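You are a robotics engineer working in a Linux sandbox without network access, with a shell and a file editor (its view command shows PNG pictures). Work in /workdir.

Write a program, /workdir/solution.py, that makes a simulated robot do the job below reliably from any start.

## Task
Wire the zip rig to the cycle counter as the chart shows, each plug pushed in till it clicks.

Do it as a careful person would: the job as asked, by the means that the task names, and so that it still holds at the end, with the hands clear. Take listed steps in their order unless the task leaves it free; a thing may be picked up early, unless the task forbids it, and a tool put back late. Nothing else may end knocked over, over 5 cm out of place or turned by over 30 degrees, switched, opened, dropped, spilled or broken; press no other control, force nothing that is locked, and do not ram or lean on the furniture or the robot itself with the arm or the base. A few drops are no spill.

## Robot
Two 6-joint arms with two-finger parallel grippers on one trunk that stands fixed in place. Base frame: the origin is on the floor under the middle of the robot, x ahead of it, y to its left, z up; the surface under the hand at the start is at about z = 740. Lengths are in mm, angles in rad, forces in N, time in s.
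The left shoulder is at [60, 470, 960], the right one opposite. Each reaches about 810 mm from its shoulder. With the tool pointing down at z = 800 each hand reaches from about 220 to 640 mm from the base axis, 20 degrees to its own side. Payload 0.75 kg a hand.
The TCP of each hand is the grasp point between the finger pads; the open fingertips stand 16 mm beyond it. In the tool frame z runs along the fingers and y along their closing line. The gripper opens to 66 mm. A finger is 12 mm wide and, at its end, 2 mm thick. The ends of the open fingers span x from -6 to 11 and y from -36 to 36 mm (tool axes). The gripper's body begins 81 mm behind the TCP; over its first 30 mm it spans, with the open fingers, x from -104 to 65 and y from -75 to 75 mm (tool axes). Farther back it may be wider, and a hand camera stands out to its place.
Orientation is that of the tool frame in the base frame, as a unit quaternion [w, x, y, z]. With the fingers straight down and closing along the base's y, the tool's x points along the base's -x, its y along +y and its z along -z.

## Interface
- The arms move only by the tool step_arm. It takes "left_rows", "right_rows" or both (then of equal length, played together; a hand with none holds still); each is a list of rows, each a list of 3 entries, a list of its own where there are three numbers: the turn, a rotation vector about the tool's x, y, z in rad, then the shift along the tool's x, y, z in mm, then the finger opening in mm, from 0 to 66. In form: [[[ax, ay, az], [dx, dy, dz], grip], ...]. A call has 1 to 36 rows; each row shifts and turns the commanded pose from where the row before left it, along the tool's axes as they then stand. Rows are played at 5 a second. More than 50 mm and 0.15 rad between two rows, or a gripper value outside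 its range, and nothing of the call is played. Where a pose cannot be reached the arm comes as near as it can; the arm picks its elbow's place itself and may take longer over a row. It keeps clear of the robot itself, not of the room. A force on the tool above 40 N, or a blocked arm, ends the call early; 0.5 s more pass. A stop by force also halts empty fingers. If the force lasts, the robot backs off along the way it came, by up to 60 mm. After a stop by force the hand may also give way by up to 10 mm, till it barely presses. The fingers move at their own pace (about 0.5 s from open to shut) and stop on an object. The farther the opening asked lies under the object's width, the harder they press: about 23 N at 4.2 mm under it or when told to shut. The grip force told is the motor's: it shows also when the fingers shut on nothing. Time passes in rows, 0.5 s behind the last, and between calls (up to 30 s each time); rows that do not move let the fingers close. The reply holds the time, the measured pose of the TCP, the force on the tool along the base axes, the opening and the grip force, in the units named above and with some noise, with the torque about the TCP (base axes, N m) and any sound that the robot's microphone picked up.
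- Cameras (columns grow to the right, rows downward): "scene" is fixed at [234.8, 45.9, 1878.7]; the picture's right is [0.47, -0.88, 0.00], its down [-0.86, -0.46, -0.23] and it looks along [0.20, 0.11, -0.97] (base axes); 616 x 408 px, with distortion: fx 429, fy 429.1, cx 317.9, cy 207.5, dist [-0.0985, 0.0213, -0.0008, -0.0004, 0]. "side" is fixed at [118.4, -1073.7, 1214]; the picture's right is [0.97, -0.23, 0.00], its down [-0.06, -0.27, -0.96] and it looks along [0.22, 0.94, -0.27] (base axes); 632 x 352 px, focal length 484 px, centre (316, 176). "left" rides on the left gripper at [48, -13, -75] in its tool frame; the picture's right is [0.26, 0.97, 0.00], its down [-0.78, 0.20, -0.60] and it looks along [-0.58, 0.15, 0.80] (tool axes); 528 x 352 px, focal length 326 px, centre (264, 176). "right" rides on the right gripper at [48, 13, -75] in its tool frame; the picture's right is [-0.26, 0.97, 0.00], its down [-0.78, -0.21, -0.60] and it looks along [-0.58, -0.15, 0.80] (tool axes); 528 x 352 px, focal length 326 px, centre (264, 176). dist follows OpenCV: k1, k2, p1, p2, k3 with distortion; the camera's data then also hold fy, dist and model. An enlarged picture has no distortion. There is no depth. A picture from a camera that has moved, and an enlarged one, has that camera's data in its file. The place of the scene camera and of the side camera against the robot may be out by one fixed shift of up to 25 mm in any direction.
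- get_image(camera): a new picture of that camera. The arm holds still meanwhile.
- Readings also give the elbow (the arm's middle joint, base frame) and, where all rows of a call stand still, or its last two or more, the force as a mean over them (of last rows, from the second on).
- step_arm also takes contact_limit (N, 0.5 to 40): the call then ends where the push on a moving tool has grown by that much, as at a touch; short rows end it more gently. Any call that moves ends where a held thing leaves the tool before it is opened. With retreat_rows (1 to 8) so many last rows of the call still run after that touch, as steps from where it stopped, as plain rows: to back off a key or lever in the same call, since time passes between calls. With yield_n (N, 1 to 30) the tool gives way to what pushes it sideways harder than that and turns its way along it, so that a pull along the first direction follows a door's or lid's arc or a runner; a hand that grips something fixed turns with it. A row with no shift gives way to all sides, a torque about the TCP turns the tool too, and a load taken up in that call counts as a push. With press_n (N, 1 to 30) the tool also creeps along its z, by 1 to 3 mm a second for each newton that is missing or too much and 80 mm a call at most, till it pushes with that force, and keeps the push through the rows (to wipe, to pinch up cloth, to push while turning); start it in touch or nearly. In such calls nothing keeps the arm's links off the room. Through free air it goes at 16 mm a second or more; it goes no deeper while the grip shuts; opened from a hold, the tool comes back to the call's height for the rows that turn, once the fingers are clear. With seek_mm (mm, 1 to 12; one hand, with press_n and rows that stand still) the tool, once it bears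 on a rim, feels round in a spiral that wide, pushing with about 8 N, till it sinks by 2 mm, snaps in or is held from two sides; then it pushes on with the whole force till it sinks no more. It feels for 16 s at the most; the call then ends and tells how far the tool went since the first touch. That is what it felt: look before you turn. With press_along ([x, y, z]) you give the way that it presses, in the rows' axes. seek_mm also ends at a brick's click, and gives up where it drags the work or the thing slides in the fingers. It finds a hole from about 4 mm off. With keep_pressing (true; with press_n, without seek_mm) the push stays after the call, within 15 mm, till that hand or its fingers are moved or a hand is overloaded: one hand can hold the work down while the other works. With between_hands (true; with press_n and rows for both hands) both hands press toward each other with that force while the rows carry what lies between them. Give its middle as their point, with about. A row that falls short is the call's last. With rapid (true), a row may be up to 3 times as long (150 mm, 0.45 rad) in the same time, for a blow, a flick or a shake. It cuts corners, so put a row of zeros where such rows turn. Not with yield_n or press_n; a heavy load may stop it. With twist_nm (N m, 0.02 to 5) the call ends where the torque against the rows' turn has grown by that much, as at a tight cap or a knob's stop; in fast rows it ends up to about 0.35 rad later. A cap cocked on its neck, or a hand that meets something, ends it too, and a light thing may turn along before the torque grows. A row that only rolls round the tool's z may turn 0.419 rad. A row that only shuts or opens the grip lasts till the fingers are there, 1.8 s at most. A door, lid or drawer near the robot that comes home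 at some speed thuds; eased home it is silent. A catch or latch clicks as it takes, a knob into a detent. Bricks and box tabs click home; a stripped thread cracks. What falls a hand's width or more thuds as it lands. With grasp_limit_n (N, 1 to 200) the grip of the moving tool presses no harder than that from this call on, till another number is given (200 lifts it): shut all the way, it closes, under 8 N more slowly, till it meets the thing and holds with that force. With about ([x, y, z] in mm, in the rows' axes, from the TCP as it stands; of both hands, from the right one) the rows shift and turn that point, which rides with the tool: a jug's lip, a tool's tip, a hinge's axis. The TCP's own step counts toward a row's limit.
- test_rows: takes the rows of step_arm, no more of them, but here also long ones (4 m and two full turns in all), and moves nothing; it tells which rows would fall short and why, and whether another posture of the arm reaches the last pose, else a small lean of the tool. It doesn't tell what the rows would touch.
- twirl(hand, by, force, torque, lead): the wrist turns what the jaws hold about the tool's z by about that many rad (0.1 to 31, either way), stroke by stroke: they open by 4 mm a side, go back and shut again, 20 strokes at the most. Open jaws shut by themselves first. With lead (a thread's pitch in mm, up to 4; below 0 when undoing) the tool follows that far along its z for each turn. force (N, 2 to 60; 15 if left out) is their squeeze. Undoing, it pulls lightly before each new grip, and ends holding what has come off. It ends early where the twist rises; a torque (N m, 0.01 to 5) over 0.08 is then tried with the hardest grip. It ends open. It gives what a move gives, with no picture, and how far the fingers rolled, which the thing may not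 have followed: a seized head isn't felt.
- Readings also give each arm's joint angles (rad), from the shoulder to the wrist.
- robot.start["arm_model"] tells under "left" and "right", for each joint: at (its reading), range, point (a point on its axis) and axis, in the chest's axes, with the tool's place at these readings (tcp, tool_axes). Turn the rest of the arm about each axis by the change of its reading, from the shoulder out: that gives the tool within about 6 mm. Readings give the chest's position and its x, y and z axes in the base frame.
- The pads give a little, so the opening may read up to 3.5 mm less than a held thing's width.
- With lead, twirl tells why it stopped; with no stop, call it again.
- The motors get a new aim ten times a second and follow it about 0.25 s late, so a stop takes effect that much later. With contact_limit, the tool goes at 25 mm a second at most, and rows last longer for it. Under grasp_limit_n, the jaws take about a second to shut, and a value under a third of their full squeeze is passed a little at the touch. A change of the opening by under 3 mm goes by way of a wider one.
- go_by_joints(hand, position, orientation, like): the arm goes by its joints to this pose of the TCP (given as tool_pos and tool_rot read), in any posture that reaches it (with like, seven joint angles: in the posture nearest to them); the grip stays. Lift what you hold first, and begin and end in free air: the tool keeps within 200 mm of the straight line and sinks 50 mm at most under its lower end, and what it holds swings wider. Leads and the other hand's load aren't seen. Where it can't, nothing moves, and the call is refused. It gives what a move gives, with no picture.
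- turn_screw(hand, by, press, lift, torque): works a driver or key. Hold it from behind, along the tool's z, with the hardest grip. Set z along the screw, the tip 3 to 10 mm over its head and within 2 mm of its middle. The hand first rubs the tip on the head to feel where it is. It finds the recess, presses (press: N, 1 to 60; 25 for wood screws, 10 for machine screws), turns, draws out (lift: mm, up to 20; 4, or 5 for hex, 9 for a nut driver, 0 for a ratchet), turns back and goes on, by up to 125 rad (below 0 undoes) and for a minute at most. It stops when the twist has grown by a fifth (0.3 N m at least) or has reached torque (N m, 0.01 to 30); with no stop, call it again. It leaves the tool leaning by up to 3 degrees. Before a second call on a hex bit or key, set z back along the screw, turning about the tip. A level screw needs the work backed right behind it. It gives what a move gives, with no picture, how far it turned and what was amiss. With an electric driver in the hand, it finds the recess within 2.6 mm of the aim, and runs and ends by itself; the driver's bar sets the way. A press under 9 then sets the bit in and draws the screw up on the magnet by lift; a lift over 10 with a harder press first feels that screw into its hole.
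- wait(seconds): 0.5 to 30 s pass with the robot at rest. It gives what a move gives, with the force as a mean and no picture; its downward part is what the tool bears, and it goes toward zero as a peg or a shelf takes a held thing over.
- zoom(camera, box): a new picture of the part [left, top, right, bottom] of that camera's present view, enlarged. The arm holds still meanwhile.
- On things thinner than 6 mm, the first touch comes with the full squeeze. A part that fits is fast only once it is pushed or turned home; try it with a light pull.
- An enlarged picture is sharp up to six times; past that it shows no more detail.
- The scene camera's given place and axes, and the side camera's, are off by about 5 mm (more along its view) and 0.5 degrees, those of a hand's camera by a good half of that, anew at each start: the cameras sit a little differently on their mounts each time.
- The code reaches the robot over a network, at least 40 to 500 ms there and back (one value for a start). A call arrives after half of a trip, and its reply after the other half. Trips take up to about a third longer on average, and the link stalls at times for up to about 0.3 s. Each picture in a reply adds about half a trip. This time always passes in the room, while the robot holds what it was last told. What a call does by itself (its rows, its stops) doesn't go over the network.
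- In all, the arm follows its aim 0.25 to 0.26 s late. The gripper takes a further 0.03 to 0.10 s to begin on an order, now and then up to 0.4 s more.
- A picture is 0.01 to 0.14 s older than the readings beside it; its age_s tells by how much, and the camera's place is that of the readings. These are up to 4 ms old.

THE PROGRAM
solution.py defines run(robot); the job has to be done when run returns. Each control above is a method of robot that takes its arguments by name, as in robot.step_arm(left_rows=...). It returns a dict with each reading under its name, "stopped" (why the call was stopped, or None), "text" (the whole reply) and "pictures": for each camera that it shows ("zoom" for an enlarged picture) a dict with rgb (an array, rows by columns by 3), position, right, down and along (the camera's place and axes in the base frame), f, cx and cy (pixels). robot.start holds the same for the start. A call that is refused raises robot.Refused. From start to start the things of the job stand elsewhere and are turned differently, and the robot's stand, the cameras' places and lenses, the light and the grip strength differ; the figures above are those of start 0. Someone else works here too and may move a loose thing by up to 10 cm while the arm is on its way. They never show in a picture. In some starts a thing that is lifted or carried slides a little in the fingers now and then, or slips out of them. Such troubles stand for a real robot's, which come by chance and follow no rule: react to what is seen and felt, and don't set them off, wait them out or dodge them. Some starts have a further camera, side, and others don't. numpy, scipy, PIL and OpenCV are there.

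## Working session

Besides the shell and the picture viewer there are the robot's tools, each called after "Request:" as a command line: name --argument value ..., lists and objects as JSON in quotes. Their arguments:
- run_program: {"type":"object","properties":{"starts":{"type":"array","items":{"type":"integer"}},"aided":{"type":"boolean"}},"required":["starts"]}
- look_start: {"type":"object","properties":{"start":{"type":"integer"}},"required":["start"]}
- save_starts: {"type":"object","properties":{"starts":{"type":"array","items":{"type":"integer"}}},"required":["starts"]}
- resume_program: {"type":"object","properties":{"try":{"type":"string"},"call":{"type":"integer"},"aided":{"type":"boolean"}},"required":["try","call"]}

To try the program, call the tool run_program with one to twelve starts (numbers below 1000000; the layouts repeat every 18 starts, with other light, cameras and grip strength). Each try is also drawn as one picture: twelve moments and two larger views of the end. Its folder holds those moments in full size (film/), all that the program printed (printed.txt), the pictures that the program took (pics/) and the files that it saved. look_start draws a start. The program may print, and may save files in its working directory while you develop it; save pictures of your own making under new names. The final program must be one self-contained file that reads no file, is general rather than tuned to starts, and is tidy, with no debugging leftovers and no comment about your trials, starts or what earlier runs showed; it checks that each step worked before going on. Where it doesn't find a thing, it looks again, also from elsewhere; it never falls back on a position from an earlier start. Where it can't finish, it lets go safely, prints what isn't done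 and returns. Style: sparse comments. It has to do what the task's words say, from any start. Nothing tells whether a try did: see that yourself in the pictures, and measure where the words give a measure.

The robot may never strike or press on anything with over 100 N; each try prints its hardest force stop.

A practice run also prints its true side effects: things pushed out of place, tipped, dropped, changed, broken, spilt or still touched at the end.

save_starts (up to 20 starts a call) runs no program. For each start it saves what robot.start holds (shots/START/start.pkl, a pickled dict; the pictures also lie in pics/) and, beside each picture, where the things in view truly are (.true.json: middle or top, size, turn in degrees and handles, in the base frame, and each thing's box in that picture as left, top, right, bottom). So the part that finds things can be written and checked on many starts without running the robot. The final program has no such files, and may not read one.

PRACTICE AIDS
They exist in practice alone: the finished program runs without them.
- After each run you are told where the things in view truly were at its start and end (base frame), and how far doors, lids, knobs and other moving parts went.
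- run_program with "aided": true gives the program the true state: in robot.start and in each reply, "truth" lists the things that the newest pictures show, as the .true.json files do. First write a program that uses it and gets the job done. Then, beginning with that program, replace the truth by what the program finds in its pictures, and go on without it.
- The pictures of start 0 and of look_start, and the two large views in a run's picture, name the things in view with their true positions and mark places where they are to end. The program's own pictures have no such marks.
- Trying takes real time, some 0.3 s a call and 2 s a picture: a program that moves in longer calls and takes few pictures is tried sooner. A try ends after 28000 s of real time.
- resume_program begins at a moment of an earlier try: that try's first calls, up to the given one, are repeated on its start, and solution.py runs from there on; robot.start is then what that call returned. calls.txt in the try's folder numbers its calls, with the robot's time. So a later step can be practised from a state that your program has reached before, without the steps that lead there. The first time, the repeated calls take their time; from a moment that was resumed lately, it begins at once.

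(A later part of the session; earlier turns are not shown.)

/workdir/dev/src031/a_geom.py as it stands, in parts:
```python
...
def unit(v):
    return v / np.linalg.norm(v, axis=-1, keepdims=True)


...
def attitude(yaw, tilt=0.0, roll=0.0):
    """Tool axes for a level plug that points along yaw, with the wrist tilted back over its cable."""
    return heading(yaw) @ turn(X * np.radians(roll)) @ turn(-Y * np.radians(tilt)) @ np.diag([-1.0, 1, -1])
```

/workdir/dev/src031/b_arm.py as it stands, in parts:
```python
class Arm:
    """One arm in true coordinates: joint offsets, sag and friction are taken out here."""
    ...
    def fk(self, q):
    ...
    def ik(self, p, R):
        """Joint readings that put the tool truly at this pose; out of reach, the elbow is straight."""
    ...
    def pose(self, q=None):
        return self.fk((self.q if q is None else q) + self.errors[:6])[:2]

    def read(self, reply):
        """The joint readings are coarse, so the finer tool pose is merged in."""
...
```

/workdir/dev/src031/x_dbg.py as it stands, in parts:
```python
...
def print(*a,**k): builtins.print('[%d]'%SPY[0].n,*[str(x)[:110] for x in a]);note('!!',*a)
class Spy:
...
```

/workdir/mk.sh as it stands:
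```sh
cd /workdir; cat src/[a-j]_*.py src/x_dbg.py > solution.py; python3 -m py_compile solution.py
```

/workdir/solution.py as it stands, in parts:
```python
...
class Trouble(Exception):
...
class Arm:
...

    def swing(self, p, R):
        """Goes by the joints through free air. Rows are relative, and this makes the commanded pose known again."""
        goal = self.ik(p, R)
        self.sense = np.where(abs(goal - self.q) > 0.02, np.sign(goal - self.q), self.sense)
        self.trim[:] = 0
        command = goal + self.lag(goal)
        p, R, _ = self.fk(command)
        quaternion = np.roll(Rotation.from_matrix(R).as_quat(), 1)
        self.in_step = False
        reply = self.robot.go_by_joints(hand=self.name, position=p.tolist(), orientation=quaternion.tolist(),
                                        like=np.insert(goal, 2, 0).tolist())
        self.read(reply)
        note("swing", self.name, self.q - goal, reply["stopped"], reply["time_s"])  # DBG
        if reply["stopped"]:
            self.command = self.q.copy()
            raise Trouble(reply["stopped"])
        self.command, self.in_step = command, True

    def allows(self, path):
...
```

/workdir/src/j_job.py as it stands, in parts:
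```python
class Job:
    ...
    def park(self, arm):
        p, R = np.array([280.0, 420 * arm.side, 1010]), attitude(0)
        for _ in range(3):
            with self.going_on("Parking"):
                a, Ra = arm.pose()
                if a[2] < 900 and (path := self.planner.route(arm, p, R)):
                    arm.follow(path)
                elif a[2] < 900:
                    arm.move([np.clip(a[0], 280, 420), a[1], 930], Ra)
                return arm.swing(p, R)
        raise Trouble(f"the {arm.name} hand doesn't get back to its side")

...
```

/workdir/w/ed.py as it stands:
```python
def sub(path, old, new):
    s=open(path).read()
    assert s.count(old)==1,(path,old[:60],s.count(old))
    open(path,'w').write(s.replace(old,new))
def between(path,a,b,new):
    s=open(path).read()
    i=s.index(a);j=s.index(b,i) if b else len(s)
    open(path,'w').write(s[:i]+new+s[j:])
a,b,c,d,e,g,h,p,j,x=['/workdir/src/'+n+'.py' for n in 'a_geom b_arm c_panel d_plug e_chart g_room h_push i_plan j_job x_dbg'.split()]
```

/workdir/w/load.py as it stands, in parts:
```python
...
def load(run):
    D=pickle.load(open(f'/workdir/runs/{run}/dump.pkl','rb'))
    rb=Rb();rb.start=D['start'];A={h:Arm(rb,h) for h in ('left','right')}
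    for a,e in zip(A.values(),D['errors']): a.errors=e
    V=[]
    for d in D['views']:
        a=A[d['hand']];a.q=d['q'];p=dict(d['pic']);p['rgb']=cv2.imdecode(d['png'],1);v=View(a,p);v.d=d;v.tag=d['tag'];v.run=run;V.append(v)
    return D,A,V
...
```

```bash
cd /workdir; cat > /tmp/t.py <<'EOF'
import pickle,glob
seen={}
for f in sorted(glob.glob('shots/*/start.pkl')):
    st=pickle.load(open(f,'rb'));seen[int(f.split('/')[1])]=st
for f in sorted(glob.glob('runs/03[12]*/dump.pkl')):
    seen[int(f.split('start')[1].split('/')[0])]=pickle.load(open(f,'rb'))['start']
for n in sorted(seen,key=lambda n:(n%18,n)):
    st=seen[n];print(n%18,n,st['left_tool_pos'],st['left_joint angles'][3],st['right_tool_pos'],st['right_joint angles'][3])
EOF
python3 /tmp/t.py
cat > dev/e16.py <<'EOF'

np.set_printoptions(precision=3,suppress=True,linewidth=170)
def note(*a): pass
def run(robot):
    a=Arm(robot,'right')
    print('q0',a.q)
    def show(w,r):
        a.read(r);print(w,'got',a.q,a.pose()[0],r['time_s'],r['right_ft_force'],[l for l in r['text'].split('\n') if not l.startswith(('left','right','chest','time'))])
    def go(p,R,like=True):
        goal=a.ik(np.array(p,float),R)
        kw=dict(like=np.insert(goal,2,0).tolist()) if like else {}
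        try:
            r=robot.go_by_joints(hand='right',position=list(map(float,p)),orientation=np.roll(Rotation.from_matrix(R).as_quat(),1).tolist(),**kw)
        except robot.Refused as e:
            print('refused',e);return
        show('go %s'%p,r)
    def fold():
        p,R,_=a.fk(a.q)
        out=unit(p-200*R[:,2]-a.points[1]);down=unit(np.cross(np.cross(Z,out),out))
        rows=[[[0,0,0],(R.T@(u*out+v*down)).tolist(),66] for u,v in ((5,20),(0,20),(-15,20),(-25,10),(-25,0))]
        show('fold',robot.step_arm(right_rows=rows))
    if robot.start['right_tool_pos'][2]<990 and robot.start['left_tool_pos'][2]==1071.7 and MODE:
        go([280,-420,1010],attitude(0))
        go(*a.pose())
    fold()
    go([280,-420,1010],attitude(0))
MODE=1
EOF
cat src/a_geom.py src/b_arm.py dev/e16.py > solution.py
```

```text
0 0 [395.9, 304.7, 1034.8] 1.574 [350.8, 0.5, 997.3] 0.253
0 144 [366.3, 287.4, 1052.8] 1.59 [349.7, -32.2, 998.2] 0.773
1 1 [267.8, 111.4, 1064.6] 1.288 [329.3, -126.4, 1025.0] 1.309
1 19 [365.0, 204.0, 1000.7] 1.539 [317.0, -155.7, 1028.0] 1.456
1 37 [331.8, 122.7, 1024.8] 1.286 [321.5, -145.2, 1000.7] 1.484
1 145 [315.9, 160.8, 1075.9] 1.312 [377.7, -177.2, 999.9] 1.408
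2 2 [298.5, 294.1, 1116.9] 1.581 [286.7, 10.0, 998.3] 0.71
2 146 [396.1, 393.2, 1071.7] 1.574 [351.9, 2.4, 977.1] 0.197
3 3 [362.4, 370.4, 1121.7] 1.485 [286.4, -32.6, 1056.2] 0.799
3 21 [382.8, 438.0, 1066.1] 1.67 [287.3, -12.0, 1036.0] 0.723
3 111 [325.2, 392.4, 1123.6] 1.62 [351.0, -12.7, 998.0] 0.553
3 147 [373.9, 378.1, 1034.3] 1.761 [286.0, 22.5, 997.5] 0.553
4 4 [331.9, 120.7, 1025.9] 1.274 [325.6, -136.1, 1021.4] 1.374
4 148 [330.8, 124.4, 1034.6] 1.265 [326.5, -134.2, 1027.6] 1.344
5 5 [391.5, 264.9, 1037.1] 1.501 [278.4, -75.1, 1080.5] 1.005
5 23 [309.4, 173.2, 1094.3] 1.307 [274.9, -88.3, 1050.0] 1.218
5 113 [358.9, 268.1, 1084.1] 1.464 [329.9, -123.7, 1000.0] 1.372
5 149 [395.0, 274.9, 1023.0] 1.552 [345.5, -65.1, 998.3] 1.028
6 6 [349.4, 356.3, 1067.5] 1.714 [287.0, 8.6, 997.8] 0.719
6 132 [345.3, 288.6, 1108.6] 1.464 [287.1, 4.8, 1049.2] 0.243
6 150 [368.5, 416.3, 1047.5] 1.77 [349.4, -40.8, 1032.7] 0.667
7 7 [295.9, 195.6, 1093.3] 1.428 [345.3, -66.5, 998.7] 1.042
7 25 [311.3, 169.1, 1048.6] 1.454 [345.8, -63.2, 1021.9] 0.927
7 151 [260.7, 127.6, 1082.2] 1.309 [339.7, -92.2, 998.8] 1.197
8 8 [296.7, 194.3, 1091.3] 1.428 [335.7, -108.6, 1045.7] 1.134
8 116 [366.7, 201.0, 1028.8] 1.44 [273.2, -94.9, 1069.0] 1.18
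8 152 [317.8, 156.2, 1063.0] 1.337 [335.7, -107.2, 1027.1] 1.194
9 9 [363.1, 332.2, 1023.3] 1.772 [287.3, -19.0, 1048.1] 0.719
9 153 [353.7, 401.3, 1061.2] 1.765 [287.8, -8.9, 1064.2] 0.447
10 10 [431.9, 396.7, 1027.8] 1.578 [344.3, -73.4, 999.1] 1.086
10 100 [417.1, 357.5, 1045.3] 1.543 [346.0, -65.3, 1019.8] 0.948
10 118 [331.6, 255.5, 1116.5] 1.4 [344.9, -69.1, 998.4] 1.056
10 154 [307.2, 284.7, 1120.8] 1.524 [342.0, -83.0, 999.0] 1.143
11 11 [297.7, 192.2, 1116.6] 1.314 [287.3, -12.5, 1037.1] 0.723
11 29 [395.4, 355.1, 1080.0] 1.506 [284.7, -44.1, 1058.0] 0.887
11 155 [351.1, 321.2, 1099.1] 1.543 [285.8, -34.6, 1048.5] 0.859
12 12 [307.4, 175.4, 1116.0] 1.229 [343.8, -72.8, 999.0] 1.082
12 102 [348.4, 231.1, 1085.8] 1.4 [331.5, -118.4, 1000.0] 1.346
13 13 [265.6, 115.5, 1068.7] 1.297 [317.1, -156.7, 1075.0] 1.299
13 31 [271.5, 99.7, 1077.0] 1.176 [325.1, -137.7, 1000.2] 1.442
14 14 [438.0, 387.6, 1070.1] 1.401 [346.3, -61.5, 1032.3] 0.862
14 122 [334.4, 322.6, 1086.2] 1.646 [350.2, -30.7, 1022.4] 0.62
15 15 [344.7, 237.5, 1079.9] 1.452 [270.4, -101.7, 1056.8] 1.267
15 33 [314.2, 163.9, 1099.5] 1.234 [332.7, -116.7, 1000.0] 1.335
16 16 [365.0, 203.4, 1032.9] 1.443 [345.6, -68.2, 1030.5] 0.923
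16 34 [359.6, 212.4, 1050.9] 1.431 [281.3, -64.9, 1049.4] 1.073
17 17 [313.0, 278.9, 1119.5] 1.499 [350.9, -0.3, 996.9] 0.297
17 35 [334.6, 365.6, 1099.1] 1.662 [286.5, 9.3, 998.3] 0.716
17 107 [376.9, 353.6, 1106.9] 1.473 [351.7, 1.5, 979.3] 0.19
17 125 [329.0, 384.9, 1030.5] 1.925 [286.8, -19.0, 1063.0] 0.616
```

Request:
run_program --starts '[146,2,0,107,164,182]' --aided true

```text
start 146: the program ran to its end; ended at 10 s after 4 calls; force stops 0; side effects: none; picture: runs/034_start146/film.png
truly, at the start (base frame, mm): red lead middle [333.0, 153.0, 743.0]; red plug middle [323.0, 483.0, 747.0], turned 2.0 degrees; red plug middle [339.0, -174.0, 747.0], turned 166.0 degrees; yellow lead middle [236.0, 162.0, 743.0]; yellow plug middle [229.0, 495.0, 747.0], turned 1.0 degrees; yellow plug middle [244.0, -171.0, 747.0], turned -179.0 degrees; green lead middle [473.0, 76.0, 743.0]; green plug middle [469.0, 409.0, 747.0], turned 0.0 degrees; green plug middle [475.0, -257.0, 747.0], turned -180.0 degrees; white lead middle [282.0, 65.0, 743.0]; white plug middle [308.0, 397.0, 747.0], turned -4.0 degrees; white plug middle [256.0, -267.0, 747.0], turned 175.0 degrees; orange lead middle [352.0, 135.0, 744.0]; orange plug middle [424.0, 455.0, 747.0], turned -6.0 degrees; orange plug middle [298.0, -183.0, 747.0], turned -173.0 degrees
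truly, at the end (base frame, mm): red lead middle [333.0, 153.0, 743.0]; red plug middle [323.0, 483.0, 747.0], turned 2.0 degrees; red plug middle [339.0, -174.0, 747.0], turned 166.0 degrees; yellow lead middle [236.0, 162.0, 743.0]; yellow plug middle [229.0, 495.0, 747.0], turned 1.0 degrees; yellow plug middle [244.0, -171.0, 747.0], turned -179.0 degrees; green lead middle [473.0, 76.0, 743.0]; green plug middle [469.0, 409.0, 747.0], turned 0.0 degrees; green plug middle [475.0, -257.0, 747.0], turned -180.0 degrees; white lead middle [282.0, 65.0, 743.0]; white plug middle [308.0, 397.0, 747.0], turned -4.0 degrees; white plug middle [256.0, -267.0, 747.0], turned 175.0 degrees; orange lead middle [352.0, 135.0, 744.0]; orange plug middle [424.0, 455.0, 747.0], turned -6.0 degrees; orange plug middle [298.0, -183.0, 747.0], turned -173.0 degrees
q0 [1.016 1.009 0.197 0.003 1.988 1.009]
go [280, -420, 1010] got [ 0.308  0.921  0.014 -0.     2.217  0.313] [ 550.198 -314.302 1072.491] 3.0 [-4.3, -1.6, -1.9] []
go [ 550.198 -314.302 1072.491] got [0.301 0.927 0.021 0.    2.216 0.309] [ 551.853 -317.318 1067.742] 5.8 [-3.5, -2.1, 0.4] []
fold got [ 0.301  0.935  0.11  -0.     2.149  0.309] [ 562.227 -314.002 1041.177] 6.5 [-5.8, -2.6, -8.9] []
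go [280, -420, 1010] got [0.301 0.915 0.037 0.    2.213 0.307] [ 550.644 -317.661 1070.421] 9.5 [10.5, 4.0, 9.2] []

start 2: the program ran to its end; ended at 4 s after 2 calls; force stops 0; side effects: none; picture: runs/034_start2/film.png
truly, at the start (base frame, mm): red lead middle [333.0, 153.0, 743.0]; red plug middle [323.0, 483.0, 747.0], turned 2.0 degrees; red plug middle [339.0, -174.0, 747.0], turned 166.0 degrees; yellow lead middle [236.0, 162.0, 743.0]; yellow plug middle [229.0, 495.0, 747.0], turned 1.0 degrees; yellow plug middle [244.0, -171.0, 747.0], turned -179.0 degrees; green lead middle [473.0, 77.0, 743.0]; green plug middle [469.0, 409.0, 747.0], turned 0.0 degrees; green plug middle [475.0, -257.0, 747.0], turned -179.0 degrees; white lead middle [282.0, 65.0, 743.0]; white plug middle [308.0, 397.0, 747.0], turned -4.0 degrees; white plug middle [256.0, -267.0, 747.0], turned 176.0 degrees; orange lead middle [351.0, 135.0, 744.0]; orange plug middle [423.0, 455.0, 747.0], turned -6.0 degrees; orange plug middle [298.0, -183.0, 747.0], turned -173.0 degrees
truly, at the end (base frame, mm): red lead middle [333.0, 153.0, 743.0]; red plug middle [323.0, 483.0, 747.0], turned 2.0 degrees; red plug middle [339.0, -174.0, 747.0], turned 166.0 degrees; yellow lead middle [236.0, 162.0, 743.0]; yellow plug middle [229.0, 495.0, 747.0], turned 1.0 degrees; yellow plug middle [244.0, -171.0, 747.0], turned -179.0 degrees; green lead middle [473.0, 77.0, 743.0]; green plug middle [469.0, 409.0, 747.0], turned 0.0 degrees; green plug middle [475.0, -257.0, 747.0], turned -179.0 degrees; white lead middle [282.0, 65.0, 743.0]; white plug middle [308.0, 397.0, 747.0], turned -4.0 degrees; white plug middle [256.0, -267.0, 747.0], turned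 176.0 degrees; orange lead middle [351.0, 135.0, 744.0]; orange plug middle [423.0, 455.0, 747.0], turned -6.0 degrees; orange plug middle [298.0, -183.0, 747.0], turned -173.0 degrees
q0 [1.129 0.702 0.71  0.002 1.752 1.121]
fold got [1.13  0.612 1.183 0.004 1.381 1.12 ] [275.58  -11.434 905.392] 1.6 [5.0, 14.3, -0.9] []
go [280, -420, 1010] got [ 0.232 -0.415  2.161 -0.002  1.412  0.228] [ 279.714 -418.493 1006.789] 3.5 [6.0, 3.6, 2.2] []

start 0: the program ran to its end; ended at 4 s after 2 calls; force stops 0; side effects: none; picture: runs/034_start0/film.png
truly, at the start (base frame, mm): red lead middle [449.0, 62.0, 744.0]; red plug middle [402.0, 390.0, 747.0], turned 9.0 degrees; red plug middle [505.0, -265.0, 747.0], turned -171.0 degrees; yellow lead middle [342.0, 285.0, 743.0]; yellow plug middle [388.0, 615.0, 747.0], turned -8.0 degrees; yellow plug middle [298.0, -45.0, 747.0], turned 173.0 degrees; green lead middle [455.0, 216.0, 743.0]; green plug middle [451.0, 545.0, 747.0], turned 3.0 degrees; green plug middle [432.0, -114.0, 747.0], turned -174.0 degrees; white lead middle [303.0, 101.0, 743.0]; white plug middle [258.0, 430.0, 747.0], turned 8.0 degrees; white plug middle [349.0, -229.0, 747.0], turned -172.0 degrees; orange lead middle [508.0, 246.0, 743.0]; orange plug middle [529.0, 578.0, 747.0], turned -4.0 degrees; orange plug middle [522.0, -85.0, 747.0], turned -171.0 degrees
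truly, at the end (base frame, mm): red lead middle [449.0, 62.0, 744.0]; red plug middle [402.0, 390.0, 747.0], turned 9.0 degrees; red plug middle [505.0, -265.0, 747.0], turned -171.0 degrees; yellow lead middle [342.0, 285.0, 743.0]; yellow plug middle [388.0, 615.0, 747.0], turned -8.0 degrees; yellow plug middle [298.0, -45.0, 747.0], turned 173.0 degrees; green lead middle [455.0, 216.0, 743.0]; green plug middle [451.0, 545.0, 747.0], turned 3.0 degrees; green plug middle [432.0, -114.0, 747.0], turned -174.0 degrees; white lead middle [303.0, 101.0, 743.0]; white plug middle [258.0, 430.0, 747.0], turned 8.0 degrees; white plug middle [349.0, -229.0, 747.0], turned -172.0 degrees; orange lead middle [508.0, 246.0, 743.0]; orange plug middle [529.0, 578.0, 747.0], turned -4.0 degrees; orange plug middle [522.0, -85.0, 747.0], turned -171.0 degrees
q0 [1.017 0.944 0.253 0.002 1.965 1.007]
fold got [1.017 0.943 0.29  0.002 1.93  1.007] [352.585   3.553 987.671] 0.9 [0.0, 0.0, -0.1] []
go [280, -420, 1010] got [ 0.23  -0.414  2.159 -0.001  1.416  0.228] [ 279.49  -418.788 1006.823] 4.1 [5.1, 4.7, 3.3] []

start 107: the program ran to its end; ended at 4 s after 2 calls; force stops 0; side effects: none; picture: runs/034_start107/film.png
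truly, at the start (base frame, mm): red lead middle [329.0, 188.0, 743.0]; red plug middle [334.0, 521.0, 747.0], turned -1.0 degrees; red plug middle [325.0, -144.0, 747.0], turned -178.0 degrees; yellow lead middle [219.0, 162.0, 743.0]; yellow plug middle [233.0, 494.0, 747.0], turned -2.0 degrees; yellow plug middle [206.0, -171.0, 747.0], turned 178.0 degrees; green lead middle [369.0, 56.0, 743.0]; green plug middle [404.0, 379.0, 747.0], turned 4.0 degrees; green plug middle [337.0, -269.0, 747.0], turned -177.0 degrees; white lead middle [380.0, 267.0, 744.0]; white plug middle [388.0, 600.0, 747.0], turned -2.0 degrees; white plug middle [381.0, -66.0, 747.0], turned 179.0 degrees; orange lead middle [486.0, 139.0, 743.0]; orange plug middle [496.0, 472.0, 747.0], turned -2.0 degrees; orange plug middle [477.0, -194.0, 747.0], turned 178.0 degrees
truly, at the end (base frame, mm): red lead middle [329.0, 188.0, 743.0]; red plug middle [334.0, 521.0, 747.0], turned -1.0 degrees; red plug middle [325.0, -144.0, 747.0], turned -178.0 degrees; yellow lead middle [219.0, 162.0, 743.0]; yellow plug middle [233.0, 494.0, 747.0], turned -2.0 degrees; yellow plug middle [206.0, -171.0, 747.0], turned 178.0 degrees; green lead middle [369.0, 56.0, 743.0]; green plug middle [404.0, 379.0, 747.0], turned 4.0 degrees; green plug middle [337.0, -269.0, 747.0], turned -177.0 degrees; white lead middle [380.0, 267.0, 744.0]; white plug middle [388.0, 600.0, 747.0], turned -2.0 degrees; white plug middle [381.0, -66.0, 747.0], turned 179.0 degrees; orange lead middle [486.0, 139.0, 743.0]; orange plug middle [496.0, 472.0, 747.0], turned -2.0 degrees; orange plug middle [477.0, -194.0, 747.0], turned 178.0 degrees
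q0 [1.016 1.008 0.19  0.002 1.996 1.007]
fold got [1.016 0.999 0.211 0.003 1.978 1.007] [352.436   2.772 978.497] 0.9 [-0.8, -2.9, 1.1] []
go [280, -420, 1010] got [ 0.232 -0.415  2.16   0.     1.415  0.227] [ 279.291 -418.199 1006.84 ] 4.1 [5.8, 3.0, 2.5] []

start 164: the program ran to its end; ended at 4 s after 2 calls; force stops 0; side effects: none; picture: runs/034_start164/film.png
truly, at the start (base frame, mm): red lead middle [333.0, 153.0, 743.0]; red plug middle [323.0, 483.0, 747.0], turned 2.0 degrees; red plug middle [339.0, -174.0, 747.0], turned 166.0 degrees; yellow lead middle [236.0, 162.0, 743.0]; yellow plug middle [229.0, 495.0, 747.0], turned 1.0 degrees; yellow plug middle [244.0, -171.0, 747.0], turned -179.0 degrees; green lead middle [473.0, 76.0, 743.0]; green plug middle [469.0, 409.0, 747.0], turned 0.0 degrees; green plug middle [475.0, -257.0, 747.0], turned -180.0 degrees; white lead middle [282.0, 65.0, 743.0]; white plug middle [308.0, 397.0, 747.0], turned -4.0 degrees; white plug middle [256.0, -267.0, 747.0], turned 175.0 degrees; orange lead middle [352.0, 135.0, 744.0]; orange plug middle [424.0, 455.0, 747.0], turned -6.0 degrees; orange plug middle [298.0, -183.0, 747.0], turned -173.0 degrees
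truly, at the end (base frame, mm): red lead middle [333.0, 153.0, 743.0]; red plug middle [323.0, 483.0, 747.0], turned 2.0 degrees; red plug middle [339.0, -174.0, 747.0], turned 166.0 degrees; yellow lead middle [236.0, 162.0, 743.0]; yellow plug middle [229.0, 495.0, 747.0], turned 1.0 degrees; yellow plug middle [244.0, -171.0, 747.0], turned -179.0 degrees; green lead middle [473.0, 76.0, 743.0]; green plug middle [469.0, 409.0, 747.0], turned 0.0 degrees; green plug middle [475.0, -257.0, 747.0], turned -180.0 degrees; white lead middle [282.0, 65.0, 743.0]; white plug middle [308.0, 397.0, 747.0], turned -4.0 degrees; white plug middle [256.0, -267.0, 747.0], turned 175.0 degrees; orange lead middle [352.0, 135.0, 744.0]; orange plug middle [424.0, 455.0, 747.0], turned -6.0 degrees; orange plug middle [298.0, -183.0, 747.0], turned -173.0 degrees
q0 [1.141 0.793 0.545 0.001 1.828 1.133]
fold got [1.143 0.653 1.105 0.002 1.411 1.133] [275.106   2.112 906.424] 1.6 [5.9, 14.2, -0.9] []
go [280, -420, 1010] got [ 0.23  -0.415  2.16  -0.     1.413  0.223] [ 279.663 -418.606 1006.709] 3.6 [6.0, 2.9, 2.5] []

start 182: the program ran to its end; ended at 4 s after 2 calls; force stops 0; side effects: none; picture: runs/034_start182/film.png
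truly, at the start (base frame, mm): red lead middle [333.0, 153.0, 743.0]; red plug middle [323.0, 483.0, 747.0], turned 2.0 degrees; red plug middle [339.0, -174.0, 747.0], turned 166.0 degrees; yellow lead middle [236.0, 162.0, 743.0]; yellow plug middle [229.0, 495.0, 747.0], turned 1.0 degrees; yellow plug middle [244.0, -171.0, 747.0], turned -179.0 degrees; green lead middle [473.0, 76.0, 743.0]; green plug middle [469.0, 409.0, 747.0], turned 0.0 degrees; green plug middle [475.0, -257.0, 747.0], turned -180.0 degrees; white lead middle [282.0, 65.0, 743.0]; white plug middle [308.0, 397.0, 747.0], turned -4.0 degrees; white plug middle [256.0, -267.0, 747.0], turned 175.0 degrees; orange lead middle [352.0, 135.0, 744.0]; orange plug middle [424.0, 455.0, 747.0], turned -6.0 degrees; orange plug middle [298.0, -183.0, 747.0], turned -173.0 degrees
truly, at the end (base frame, mm): red lead middle [333.0, 153.0, 743.0]; red plug middle [323.0, 483.0, 747.0], turned 2.0 degrees; red plug middle [339.0, -174.0, 747.0], turned 166.0 degrees; yellow lead middle [236.0, 162.0, 743.0]; yellow plug middle [229.0, 495.0, 747.0], turned 1.0 degrees; yellow plug middle [244.0, -171.0, 747.0], turned -179.0 degrees; green lead middle [473.0, 76.0, 743.0]; green plug middle [469.0, 409.0, 747.0], turned 0.0 degrees; green plug middle [475.0, -257.0, 747.0], turned -180.0 degrees; white lead middle [282.0, 65.0, 743.0]; white plug middle [308.0, 397.0, 747.0], turned -4.0 degrees; white plug middle [256.0, -267.0, 747.0], turned 175.0 degrees; orange lead middle [352.0, 135.0, 744.0]; orange plug middle [424.0, 455.0, 747.0], turned -6.0 degrees; orange plug middle [298.0, -183.0, 747.0], turned -173.0 degrees
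q0 [1.127 0.688 0.735 0.002 1.743 1.119]
fold got [1.128 0.598 1.205 0.003 1.372 1.12 ] [275.081 -15.028 905.377] 1.6 [7.3, 13.9, -1.5] []
go [280, -420, 1010] got [ 0.228 -0.414  2.161  0.001  1.41   0.225] [ 280.388 -418.48  1006.391] 3.5 [5.6, 3.2, 2.7] []
```

```bash
cd /workdir; cat > dev/e16.py <<'EOF'

np.set_printoptions(precision=3,suppress=True,linewidth=170)
def note(*a): pass
def run(robot):
    a=Arm(robot,'right')
    print('q0',a.q)
    def show(w,r):
        a.read(r);print(w,'got',a.q,a.pose()[0],r['time_s'],r['right_ft_force'],[l for l in r['text'].split('\n') if not l.startswith(('left_','right_','chest','time'))])
    def go(goal):
        p,R,_=a.fk(goal)
        try:
            r=robot.go_by_joints(hand='right',position=p.tolist(),orientation=np.roll(Rotation.from_matrix(R).as_quat(),1).tolist(),like=np.insert(goal,2,0).tolist())
        except robot.Refused as e:
            print('refused',e);return
        show('go %s'%goal,r)
    def fold(): go(a.q+(0.6-a.q[2])*np.array([0,0,1,0,-1,0]))
    park=a.ik(np.array([280,-420,1010.]),attitude(0))
    q0=a.q.copy()
    fold()
    go(park)
    go(np.r_[q0[:2],0.12,0,2.06,q0[5]])
    r=robot.step_arm(right_rows=[[[0,0,0],[0,0,-20],66]]);show('up',r)
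    go(park)
    if a.q[2]<0.5:
        go(a.q);fold();go(park)
EOF
cat src/a_geom.py src/b_arm.py dev/e16.py > solution.py
```

```text
(no output)
```

Request:
run_program --starts '[146,0,107,132]' --aided true

```text
start 146: the program ran to its end; ended at 17 s after 8 calls; force stops 1, the hardest at 40 N; side effects: none; picture: runs/035_start146/film.png
truly, at the start (base frame, mm): red lead middle [333.0, 153.0, 743.0]; red plug middle [323.0, 483.0, 747.0], turned 2.0 degrees; red plug middle [339.0, -174.0, 747.0], turned 166.0 degrees; yellow lead middle [236.0, 162.0, 743.0]; yellow plug middle [229.0, 495.0, 747.0], turned 1.0 degrees; yellow plug middle [244.0, -171.0, 747.0], turned -179.0 degrees; green lead middle [473.0, 76.0, 743.0]; green plug middle [469.0, 409.0, 747.0], turned 0.0 degrees; green plug middle [475.0, -257.0, 747.0], turned -180.0 degrees; white lead middle [282.0, 65.0, 743.0]; white plug middle [308.0, 397.0, 747.0], turned -4.0 degrees; white plug middle [256.0, -267.0, 747.0], turned 175.0 degrees; orange lead middle [352.0, 135.0, 744.0]; orange plug middle [424.0, 455.0, 747.0], turned -6.0 degrees; orange plug middle [298.0, -183.0, 747.0], turned -173.0 degrees
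truly, at the end (base frame, mm): red lead middle [333.0, 153.0, 743.0]; red plug middle [323.0, 483.0, 747.0], turned 2.0 degrees; red plug middle [339.0, -174.0, 747.0], turned 166.0 degrees; yellow lead middle [236.0, 162.0, 743.0]; yellow plug middle [229.0, 495.0, 747.0], turned 1.0 degrees; yellow plug middle [244.0, -171.0, 747.0], turned -179.0 degrees; green lead middle [473.0, 76.0, 743.0]; green plug middle [469.0, 409.0, 747.0], turned 0.0 degrees; green plug middle [475.0, -257.0, 747.0], turned -180.0 degrees; white lead middle [282.0, 65.0, 743.0]; white plug middle [308.0, 397.0, 747.0], turned -4.0 degrees; white plug middle [256.0, -267.0, 747.0], turned 175.0 degrees; orange lead middle [352.0, 135.0, 744.0]; orange plug middle [424.0, 455.0, 747.0], turned -6.0 degrees; orange plug middle [298.0, -183.0, 747.0], turned -173.0 degrees
q0 [1.016 1.009 0.197 0.003 1.988 1.009]
go [1.016 1.009 0.6   0.003 1.586 1.009] got [1.016 1.282 0.016 0.002 1.96  1.008] [360.305  14.652 870.594] 1.2 [-7.9, -14.4, -8.4] []
go [ 0.223 -0.428  2.159  0.     1.411  0.223] got [ 0.954  1.278  0.021 -0.002  1.981  0.953] [387.773  -8.649 872.488] 3.8 [-9.5, -13.4, -8.8] []
go [1.016 1.009 0.12  0.    2.06  1.009] got [0.939 1.209 0.021 0.005 2.104 0.923] [381.794 -28.61  914.667] 6.3 [-2.3, -3.2, 0.3] ['stops so far: 1, the hardest at 40 N', 'stopped (right hand): the force on the tool passed its limit at 40 N (the readings are from after the stop); the commanded pose is now the measured one']
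up got [0.94  1.163 0.142 0.005 2.052 0.923] [381.423 -28.783 908.11 ] 7.1 [-3.3, -4.2, -6.5] ['right hand out of reach, approached as far as the arm can: row 1 (row 1: the arm is stretched; short by 13.0 mm and 0.0 rad)', "right joints allow a turn about the tool's z of: [2.094, -3.84]", 'stops so far: 1, the hardest at 40 N']
go [ 0.223 -0.428  2.159  0.     1.411  0.223] got [ 0.356  0.948  0.021 -0.     2.216  0.358] [ 544.666 -289.806 1056.705] 10.1 [-12.0, -4.5, -12.0] ['stops so far: 1, the hardest at 40 N']
go [ 0.356  0.948  0.021 -0.     2.216  0.358] got [ 0.351  0.963  0.04  -0.002  2.209  0.354] [ 547.634 -291.626 1044.683] 12.9 [-7.1, -3.7, -4.5] ['stops so far: 1, the hardest at 40 N']
go [ 0.351  0.963  0.6   -0.002  1.648  0.354] got [ 0.35   1.247  0.022 -0.004  1.981  0.353] [ 594.056 -275.903  889.479] 14.1 [-0.7, -1.2, 2.5] ['stops so far: 1, the hardest at 40 N']
go [ 0.223 -0.428  2.159  0.     1.411  0.223] got [ 0.35   1.248  0.024 -0.004  1.979  0.354] [ 594.029 -275.624  888.577] 16.6 [-1.3, -0.2, 2.3] ['stops so far: 1, the hardest at 40 N']

start 0: the program ran to its end; ended at 11 s after 5 calls; force stops 0; side effects: none; picture: runs/035_start0/film.png
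truly, at the start (base frame, mm): red lead middle [449.0, 62.0, 744.0]; red plug middle [402.0, 390.0, 747.0], turned 9.0 degrees; red plug middle [505.0, -265.0, 747.0], turned -171.0 degrees; yellow lead middle [342.0, 285.0, 743.0]; yellow plug middle [388.0, 615.0, 747.0], turned -8.0 degrees; yellow plug middle [298.0, -45.0, 747.0], turned 173.0 degrees; green lead middle [455.0, 216.0, 743.0]; green plug middle [451.0, 545.0, 747.0], turned 3.0 degrees; green plug middle [432.0, -114.0, 747.0], turned -174.0 degrees; white lead middle [303.0, 101.0, 743.0]; white plug middle [258.0, 430.0, 747.0], turned 8.0 degrees; white plug middle [349.0, -229.0, 747.0], turned -172.0 degrees; orange lead middle [508.0, 246.0, 743.0]; orange plug middle [529.0, 578.0, 747.0], turned -4.0 degrees; orange plug middle [522.0, -85.0, 747.0], turned -171.0 degrees
truly, at the end (base frame, mm): red lead middle [449.0, 62.0, 744.0]; red plug middle [402.0, 390.0, 747.0], turned 9.0 degrees; red plug middle [505.0, -265.0, 747.0], turned -171.0 degrees; yellow lead middle [342.0, 285.0, 743.0]; yellow plug middle [388.0, 615.0, 747.0], turned -8.0 degrees; yellow plug middle [298.0, -45.0, 747.0], turned 173.0 degrees; green lead middle [455.0, 216.0, 743.0]; green plug middle [451.0, 545.0, 747.0], turned 3.0 degrees; green plug middle [432.0, -114.0, 747.0], turned -174.0 degrees; white lead middle [303.0, 101.0, 743.0]; white plug middle [258.0, 430.0, 747.0], turned 8.0 degrees; white plug middle [349.0, -229.0, 747.0], turned -172.0 degrees; orange lead middle [508.0, 246.0, 743.0]; orange plug middle [529.0, 578.0, 747.0], turned -4.0 degrees; orange plug middle [522.0, -85.0, 747.0], turned -171.0 degrees
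q0 [1.017 0.944 0.253 0.002 1.965 1.007]
go [1.017 0.944 0.6   0.002 1.618 1.007] got [1.017 0.951 0.607 0.001 1.616 1.007] [361.107  16.576 889.988] 1.3 [0.5, 2.1, 3.6] []
go [ 0.224 -0.428  2.159  0.     1.411  0.223] got [ 0.231 -0.414  2.16  -0.001  1.413  0.227] [ 279.916 -418.684 1006.643] 4.0 [6.3, 2.9, 1.9] []
go [1.017 0.944 0.12  0.    2.06  1.007] got [1.013 0.898 0.25  0.002 2.003 1.003] [ 347.294   -8.709 1023.827] 7.1 [-3.0, -6.1, -0.3] []
up got [1.014 0.902 0.232 0.002 2.018 1.003] [ 346.338   -9.862 1026.513] 8.1 [-2.8, -4.3, -0.1] ['right hand out of reach, approached as far as the arm can: row 1 (row 1: the arm is stretched; short by 17.0 mm and 0.0 rad)', "right joints allow a turn about the tool's z of: [1.92, -4.014]"]
go [ 0.224 -0.428  2.159  0.     1.411  0.223] got [ 0.231 -0.416  2.162 -0.002  1.412  0.229] [ 279.456 -418.739 1006.484] 11.1 [7.3, 3.0, 2.9] []

start 107: the program ran to its end; ended at 11 s after 5 calls; force stops 0; side effects: none; picture: runs/035_start107/film.png
truly, at the start (base frame, mm): red lead middle [329.0, 188.0, 743.0]; red plug middle [334.0, 521.0, 747.0], turned -1.0 degrees; red plug middle [325.0, -144.0, 747.0], turned -178.0 degrees; yellow lead middle [219.0, 162.0, 743.0]; yellow plug middle [233.0, 494.0, 747.0], turned -2.0 degrees; yellow plug middle [206.0, -171.0, 747.0], turned 178.0 degrees; green lead middle [369.0, 56.0, 743.0]; green plug middle [404.0, 379.0, 747.0], turned 4.0 degrees; green plug middle [337.0, -269.0, 747.0], turned -177.0 degrees; white lead middle [380.0, 267.0, 744.0]; white plug middle [388.0, 600.0, 747.0], turned -2.0 degrees; white plug middle [381.0, -66.0, 747.0], turned 179.0 degrees; orange lead middle [486.0, 139.0, 743.0]; orange plug middle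 [496.0, 472.0, 747.0], turned -2.0 degrees; orange plug middle [477.0, -194.0, 747.0], turned 178.0 degrees
truly, at the end (base frame, mm): red lead middle [329.0, 188.0, 743.0]; red plug middle [334.0, 521.0, 747.0], turned -1.0 degrees; red plug middle [325.0, -144.0, 747.0], turned -178.0 degrees; yellow lead middle [219.0, 162.0, 743.0]; yellow plug middle [233.0, 494.0, 747.0], turned -2.0 degrees; yellow plug middle [206.0, -171.0, 747.0], turned 178.0 degrees; green lead middle [369.0, 56.0, 743.0]; green plug middle [404.0, 379.0, 747.0], turned 4.0 degrees; green plug middle [337.0, -269.0, 747.0], turned -177.0 degrees; white lead middle [380.0, 267.0, 744.0]; white plug middle [388.0, 600.0, 747.0], turned -2.0 degrees; white plug middle [381.0, -66.0, 747.0], turned 179.0 degrees; orange lead middle [486.0, 139.0, 743.0]; orange plug middle [496.0, 472.0, 747.0], turned -2.0 degrees; orange plug middle [477.0, -194.0, 747.0], turned 178.0 degrees
q0 [1.016 1.008 0.19  0.002 1.996 1.007]
go [1.016 1.008 0.6   0.002 1.586 1.007] got [1.016 1.022 0.61  0.004 1.587 1.005] [360.197  15.594 848.177] 1.3 [-7.8, -13.9, -0.7] []
go [ 0.223 -0.428  2.159  0.     1.411  0.223] got [ 0.23  -0.416  2.16  -0.     1.415  0.225] [ 279.42  -418.691 1007.13 ] 4.1 [5.7, 2.9, 2.5] []
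go [1.016 1.008 0.12  0.    2.06  1.007] got [1.012 0.938 0.308 0.003 1.974 1.004] [348.724  -6.793 986.123] 7.2 [-6.2, -10.2, -2.2] []
up got [1.012 0.976 0.23  0.    2.012 1.005] [349.73   -6.18  986.614] 8.1 [2.7, 2.7, -0.6] ['right hand out of reach, approached as far as the arm can: row 1 (row 1: the arm is stretched; short by 16.0 mm and 0.0 rad)', "right joints allow a turn about the tool's z of: [1.92, -4.014]"]
go [ 0.223 -0.428  2.159  0.     1.411  0.223] got [ 0.235 -0.412  2.159 -0.003  1.416  0.234] [ 279.59  -418.163 1006.552] 11.3 [5.8, 2.2, 3.3] []

start 132: the program ran to its end; ended at 11 s after 5 calls; force stops 0; side effects: none; picture: runs/035_start132/film.png
truly, at the start (base frame, mm): red lead middle [387.0, 199.0, 744.0]; red plug middle [374.0, 530.0, 747.0], turned 2.0 degrees; red plug middle [397.0, -133.0, 747.0], turned -174.0 degrees; yellow lead middle [330.0, 87.0, 743.0]; yellow plug middle [318.0, 420.0, 747.0], turned 2.0 degrees; yellow plug middle [344.0, -245.0, 747.0], turned -177.0 degrees; green lead middle [523.0, 126.0, 743.0]; green plug middle [518.0, 459.0, 747.0], turned 1.0 degrees; green plug middle [528.0, -207.0, 747.0], turned -179.0 degrees; white lead middle [345.0, 205.0, 743.0]; white plug middle [343.0, 538.0, 747.0], turned 0.0 degrees; white plug middle [366.0, -127.0, 747.0], turned -172.0 degrees; orange lead middle [398.0, 89.0, 743.0]; orange plug middle [364.0, 416.0, 747.0], turned -4.0 degrees; orange plug middle [420.0, -238.0, 747.0], turned 173.0 degrees
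truly, at the end (base frame, mm): red lead middle [387.0, 199.0, 744.0]; red plug middle [374.0, 530.0, 747.0], turned 2.0 degrees; red plug middle [397.0, -133.0, 747.0], turned -174.0 degrees; yellow lead middle [330.0, 87.0, 743.0]; yellow plug middle [318.0, 420.0, 747.0], turned 2.0 degrees; yellow plug middle [344.0, -245.0, 747.0], turned -177.0 degrees; green lead middle [523.0, 126.0, 743.0]; green plug middle [518.0, 459.0, 747.0], turned 1.0 degrees; green plug middle [528.0, -207.0, 747.0], turned -179.0 degrees; white lead middle [345.0, 205.0, 743.0]; white plug middle [343.0, 538.0, 747.0], turned 0.0 degrees; white plug middle [366.0, -127.0, 747.0], turned -172.0 degrees; orange lead middle [398.0, 89.0, 743.0]; orange plug middle [364.0, 416.0, 747.0], turned -4.0 degrees; orange plug middle [420.0, -238.0, 747.0], turned 173.0 degrees
q0 [1.124 0.855 0.243 0.002 2.075 1.116]
go [1.124 0.855 0.6   0.002 1.717 1.116] got [1.123 0.878 0.598 0.002 1.717 1.115] [300.954  32.48  935.014] 1.3 [5.4, 11.4, 2.2] []
go [ 0.223 -0.428  2.159  0.     1.411  0.223] got [ 0.234 -0.411  2.156 -0.001  1.416  0.227] [ 280.074 -417.607 1006.901] 4.0 [6.3, 3.2, 2.5] []
go [1.124 0.855 0.12  0.    2.06  1.116] got [ 1.12   0.788  0.298 -0.001  1.981  1.109] [ 293.137   11.424 1070.049] 7.0 [-4.9, -9.2, -3.9] []
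up got [ 1.12   0.827  0.22  -0.001  2.014  1.109] [ 294.011   13.282 1070.44 ] 7.9 [1.8, 2.9, -0.2] ['right hand out of reach, approached as far as the arm can: row 1 (row 1: the arm is stretched; short by 18.0 mm and 0.0 rad)', "right joints allow a turn about the tool's z of: [1.92, -4.014]"]
go [ 0.223 -0.428  2.159  0.     1.411  0.223] got [ 0.232 -0.416  2.16  -0.004  1.411  0.234] [ 280.206 -418.712 1006.851] 11.1 [6.3, 4.0, 3.0] []
```

```bash
cd /workdir; python3 - <<'EOF'
s=open('dev/e16.py').read()
s=s[:s.index("    def fold()")]+'''    def fold(): go(a.q+(0.6-a.q[2])*np.array([0,0,1,0,0,0]))
    park=a.ik(np.array([280,-420,1010.]),attitude(0))
    q0=a.q.copy()
    if MODE:
        go(park)
        if a.q[2]<0.5: go(a.q)
        else: return
    fold()
    if a.q[2]>0.5: go(park)
MODE=0
'''
open('dev/e16.py','w').write(s)
EOF
cat src/a_geom.py src/b_arm.py dev/e16.py > solution.py
```

```text
(no output)
```

Request:
run_program --starts '[146,107]' --aided true

```text
start 146: the program ran to its end; ended at 4 s after 2 calls; force stops 0; side effects: none; picture: runs/036_start146/film.png
truly, at the start (base frame, mm): red lead middle [333.0, 153.0, 743.0]; red plug middle [323.0, 483.0, 747.0], turned 2.0 degrees; red plug middle [339.0, -174.0, 747.0], turned 166.0 degrees; yellow lead middle [236.0, 162.0, 743.0]; yellow plug middle [229.0, 495.0, 747.0], turned 1.0 degrees; yellow plug middle [244.0, -171.0, 747.0], turned -179.0 degrees; green lead middle [473.0, 76.0, 743.0]; green plug middle [469.0, 409.0, 747.0], turned 0.0 degrees; green plug middle [475.0, -257.0, 747.0], turned -180.0 degrees; white lead middle [282.0, 65.0, 743.0]; white plug middle [308.0, 397.0, 747.0], turned -4.0 degrees; white plug middle [256.0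, -267.0, 747.0], turned 175.0 degrees; orange lead middle [352.0, 135.0, 744.0]; orange plug middle [424.0, 455.0, 747.0], turned -6.0 degrees; orange plug middle [298.0, -183.0, 747.0], turned -173.0 degrees
truly, at the end (base frame, mm): red lead middle [333.0, 153.0, 743.0]; red plug middle [323.0, 483.0, 747.0], turned 2.0 degrees; red plug middle [339.0, -174.0, 747.0], turned 166.0 degrees; yellow lead middle [236.0, 162.0, 743.0]; yellow plug middle [229.0, 495.0, 747.0], turned 1.0 degrees; yellow plug middle [244.0, -171.0, 747.0], turned -179.0 degrees; green lead middle [473.0, 76.0, 743.0]; green plug middle [469.0, 409.0, 747.0], turned 0.0 degrees; green plug middle [475.0, -257.0, 747.0], turned -180.0 degrees; white lead middle [282.0, 65.0, 743.0]; white plug middle [308.0, 397.0, 747.0], turned -4.0 degrees; white plug middle [256.0, -267.0, 747.0], turned 175.0 degrees; orange lead middle [352.0, 135.0, 744.0]; orange plug middle [424.0, 455.0, 747.0], turned -6.0 degrees; orange plug middle [298.0, -183.0, 747.0], turned -173.0 degrees
q0 [1.016 1.009 0.197 0.003 1.988 1.009]
go [1.016 1.009 0.6   0.003 1.988 1.009] got [1.015 1.011 0.61  0.007 1.975 1.008] [321.494 -46.361 874.198] 1.2 [-0.9, -2.6, 1.9] []
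go [ 0.223 -0.428  2.159  0.     1.411  0.223] got [ 0.23  -0.411  2.157  0.001  1.415  0.224] [ 280.366 -418.188 1006.814] 3.8 [5.7, 3.0, 2.1] []

start 107: the program ran to its end; ended at 4 s after 2 calls; force stops 0; side effects: none; picture: runs/036_start107/film.png
truly, at the start (base frame, mm): red lead middle [329.0, 188.0, 743.0]; red plug middle [334.0, 521.0, 747.0], turned -1.0 degrees; red plug middle [325.0, -144.0, 747.0], turned -178.0 degrees; yellow lead middle [219.0, 162.0, 743.0]; yellow plug middle [233.0, 494.0, 747.0], turned -2.0 degrees; yellow plug middle [206.0, -171.0, 747.0], turned 178.0 degrees; green lead middle [369.0, 56.0, 743.0]; green plug middle [404.0, 379.0, 747.0], turned 4.0 degrees; green plug middle [337.0, -269.0, 747.0], turned -177.0 degrees; white lead middle [380.0, 267.0, 744.0]; white plug middle [388.0, 600.0, 747.0], turned -2.0 degrees; white plug middle [381.0, -66.0, 747.0], turned 179.0 degrees; orange lead middle [486.0, 139.0, 743.0]; orange plug middle [496.0, 472.0, 747.0], turned -2.0 degrees; orange plug middle [477.0, -194.0, 747.0], turned 178.0 degrees
truly, at the end (base frame, mm): red lead middle [329.0, 188.0, 743.0]; red plug middle [334.0, 521.0, 747.0], turned -1.0 degrees; red plug middle [325.0, -144.0, 747.0], turned -178.0 degrees; yellow lead middle [219.0, 162.0, 743.0]; yellow plug middle [233.0, 494.0, 747.0], turned -2.0 degrees; yellow plug middle [206.0, -171.0, 747.0], turned 178.0 degrees; green lead middle [369.0, 56.0, 743.0]; green plug middle [404.0, 379.0, 747.0], turned 4.0 degrees; green plug middle [337.0, -269.0, 747.0], turned -177.0 degrees; white lead middle [380.0, 267.0, 744.0]; white plug middle [388.0, 600.0, 747.0], turned -2.0 degrees; white plug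 middle [381.0, -66.0, 747.0], turned 179.0 degrees; orange lead middle [486.0, 139.0, 743.0]; orange plug middle [496.0, 472.0, 747.0], turned -2.0 degrees; orange plug middle [477.0, -194.0, 747.0], turned 178.0 degrees
q0 [1.016 1.008 0.19  0.002 1.996 1.007]
go [1.016 1.008 0.6   0.002 1.996 1.007] got [1.016 1.019 0.614 0.003 1.989 1.007] [319.526 -49.891 870.881] 1.3 [-7.1, -12.8, -0.4] []
go [ 0.223 -0.428  2.159  0.     1.411  0.223] got [ 0.228 -0.414  2.158  0.     1.415  0.225] [ 279.963 -418.892 1007.064] 4.1 [5.7, 3.0, 2.5] []
```

```bash
cd /workdir; cat > /tmp/e1.py <<'EOF'
exec(open('w/ed.py').read())
sub(b,'''    def swing(self, p, R):
        """Goes by the joints through free air. Rows are relative, and this makes the commanded pose known again."""
        goal = self.ik(p, R)
''','''    def swing(self, goal):
        """Goes by the joints through free air. Rows are relative, and this makes the commanded pose known again."""
''')
sub(b,'''        if reply["stopped"]:
            self.command = self.q.copy()
            raise Trouble(reply["stopped"])
        self.command, self.in_step = command, True
''','''        if reply["stopped"] or abs(self.q - goal).max() > 0.15:
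            self.command = self.q.copy()
            raise Trouble(reply["stopped"] or f"the {self.name} arm didn't get there")
        self.command, self.in_step = command, True

    def crook(self):
        """A straight elbow may fold the wrong way and stick at its stop, unless it is first bent on its own."""
        if self.q[2] < 0.15:
            self.swing(self.q)
        if self.q[2] < 0.5:
            self.swing(np.r_[self.q[:2], 0.6, self.q[3:]])
''')
sub(j,'''                return arm.swing(p, R)
''','''                else:
                    arm.crook()
                return arm.swing(arm.ik(p, R))
''')
EOF
python3 /tmp/e1.py; cat > dev/e17.py <<'EOF'
_c=Arm.crook;N=[0]
def crook(self):
    N[0]+=1
    if N[0]>1 or abs(self.q[2]-0.197)>0.002: _c(self)
Arm.crook=crook
def run(robot):
    robot=Spy(robot);job=Job(robot)
    for a in (job.right,job.left): job.park(a);print(a.name,a.q,a.pose()[0])
EOF
sh mk.sh; cat dev/e17.py >> solution.py
```

```text
(no output)
```

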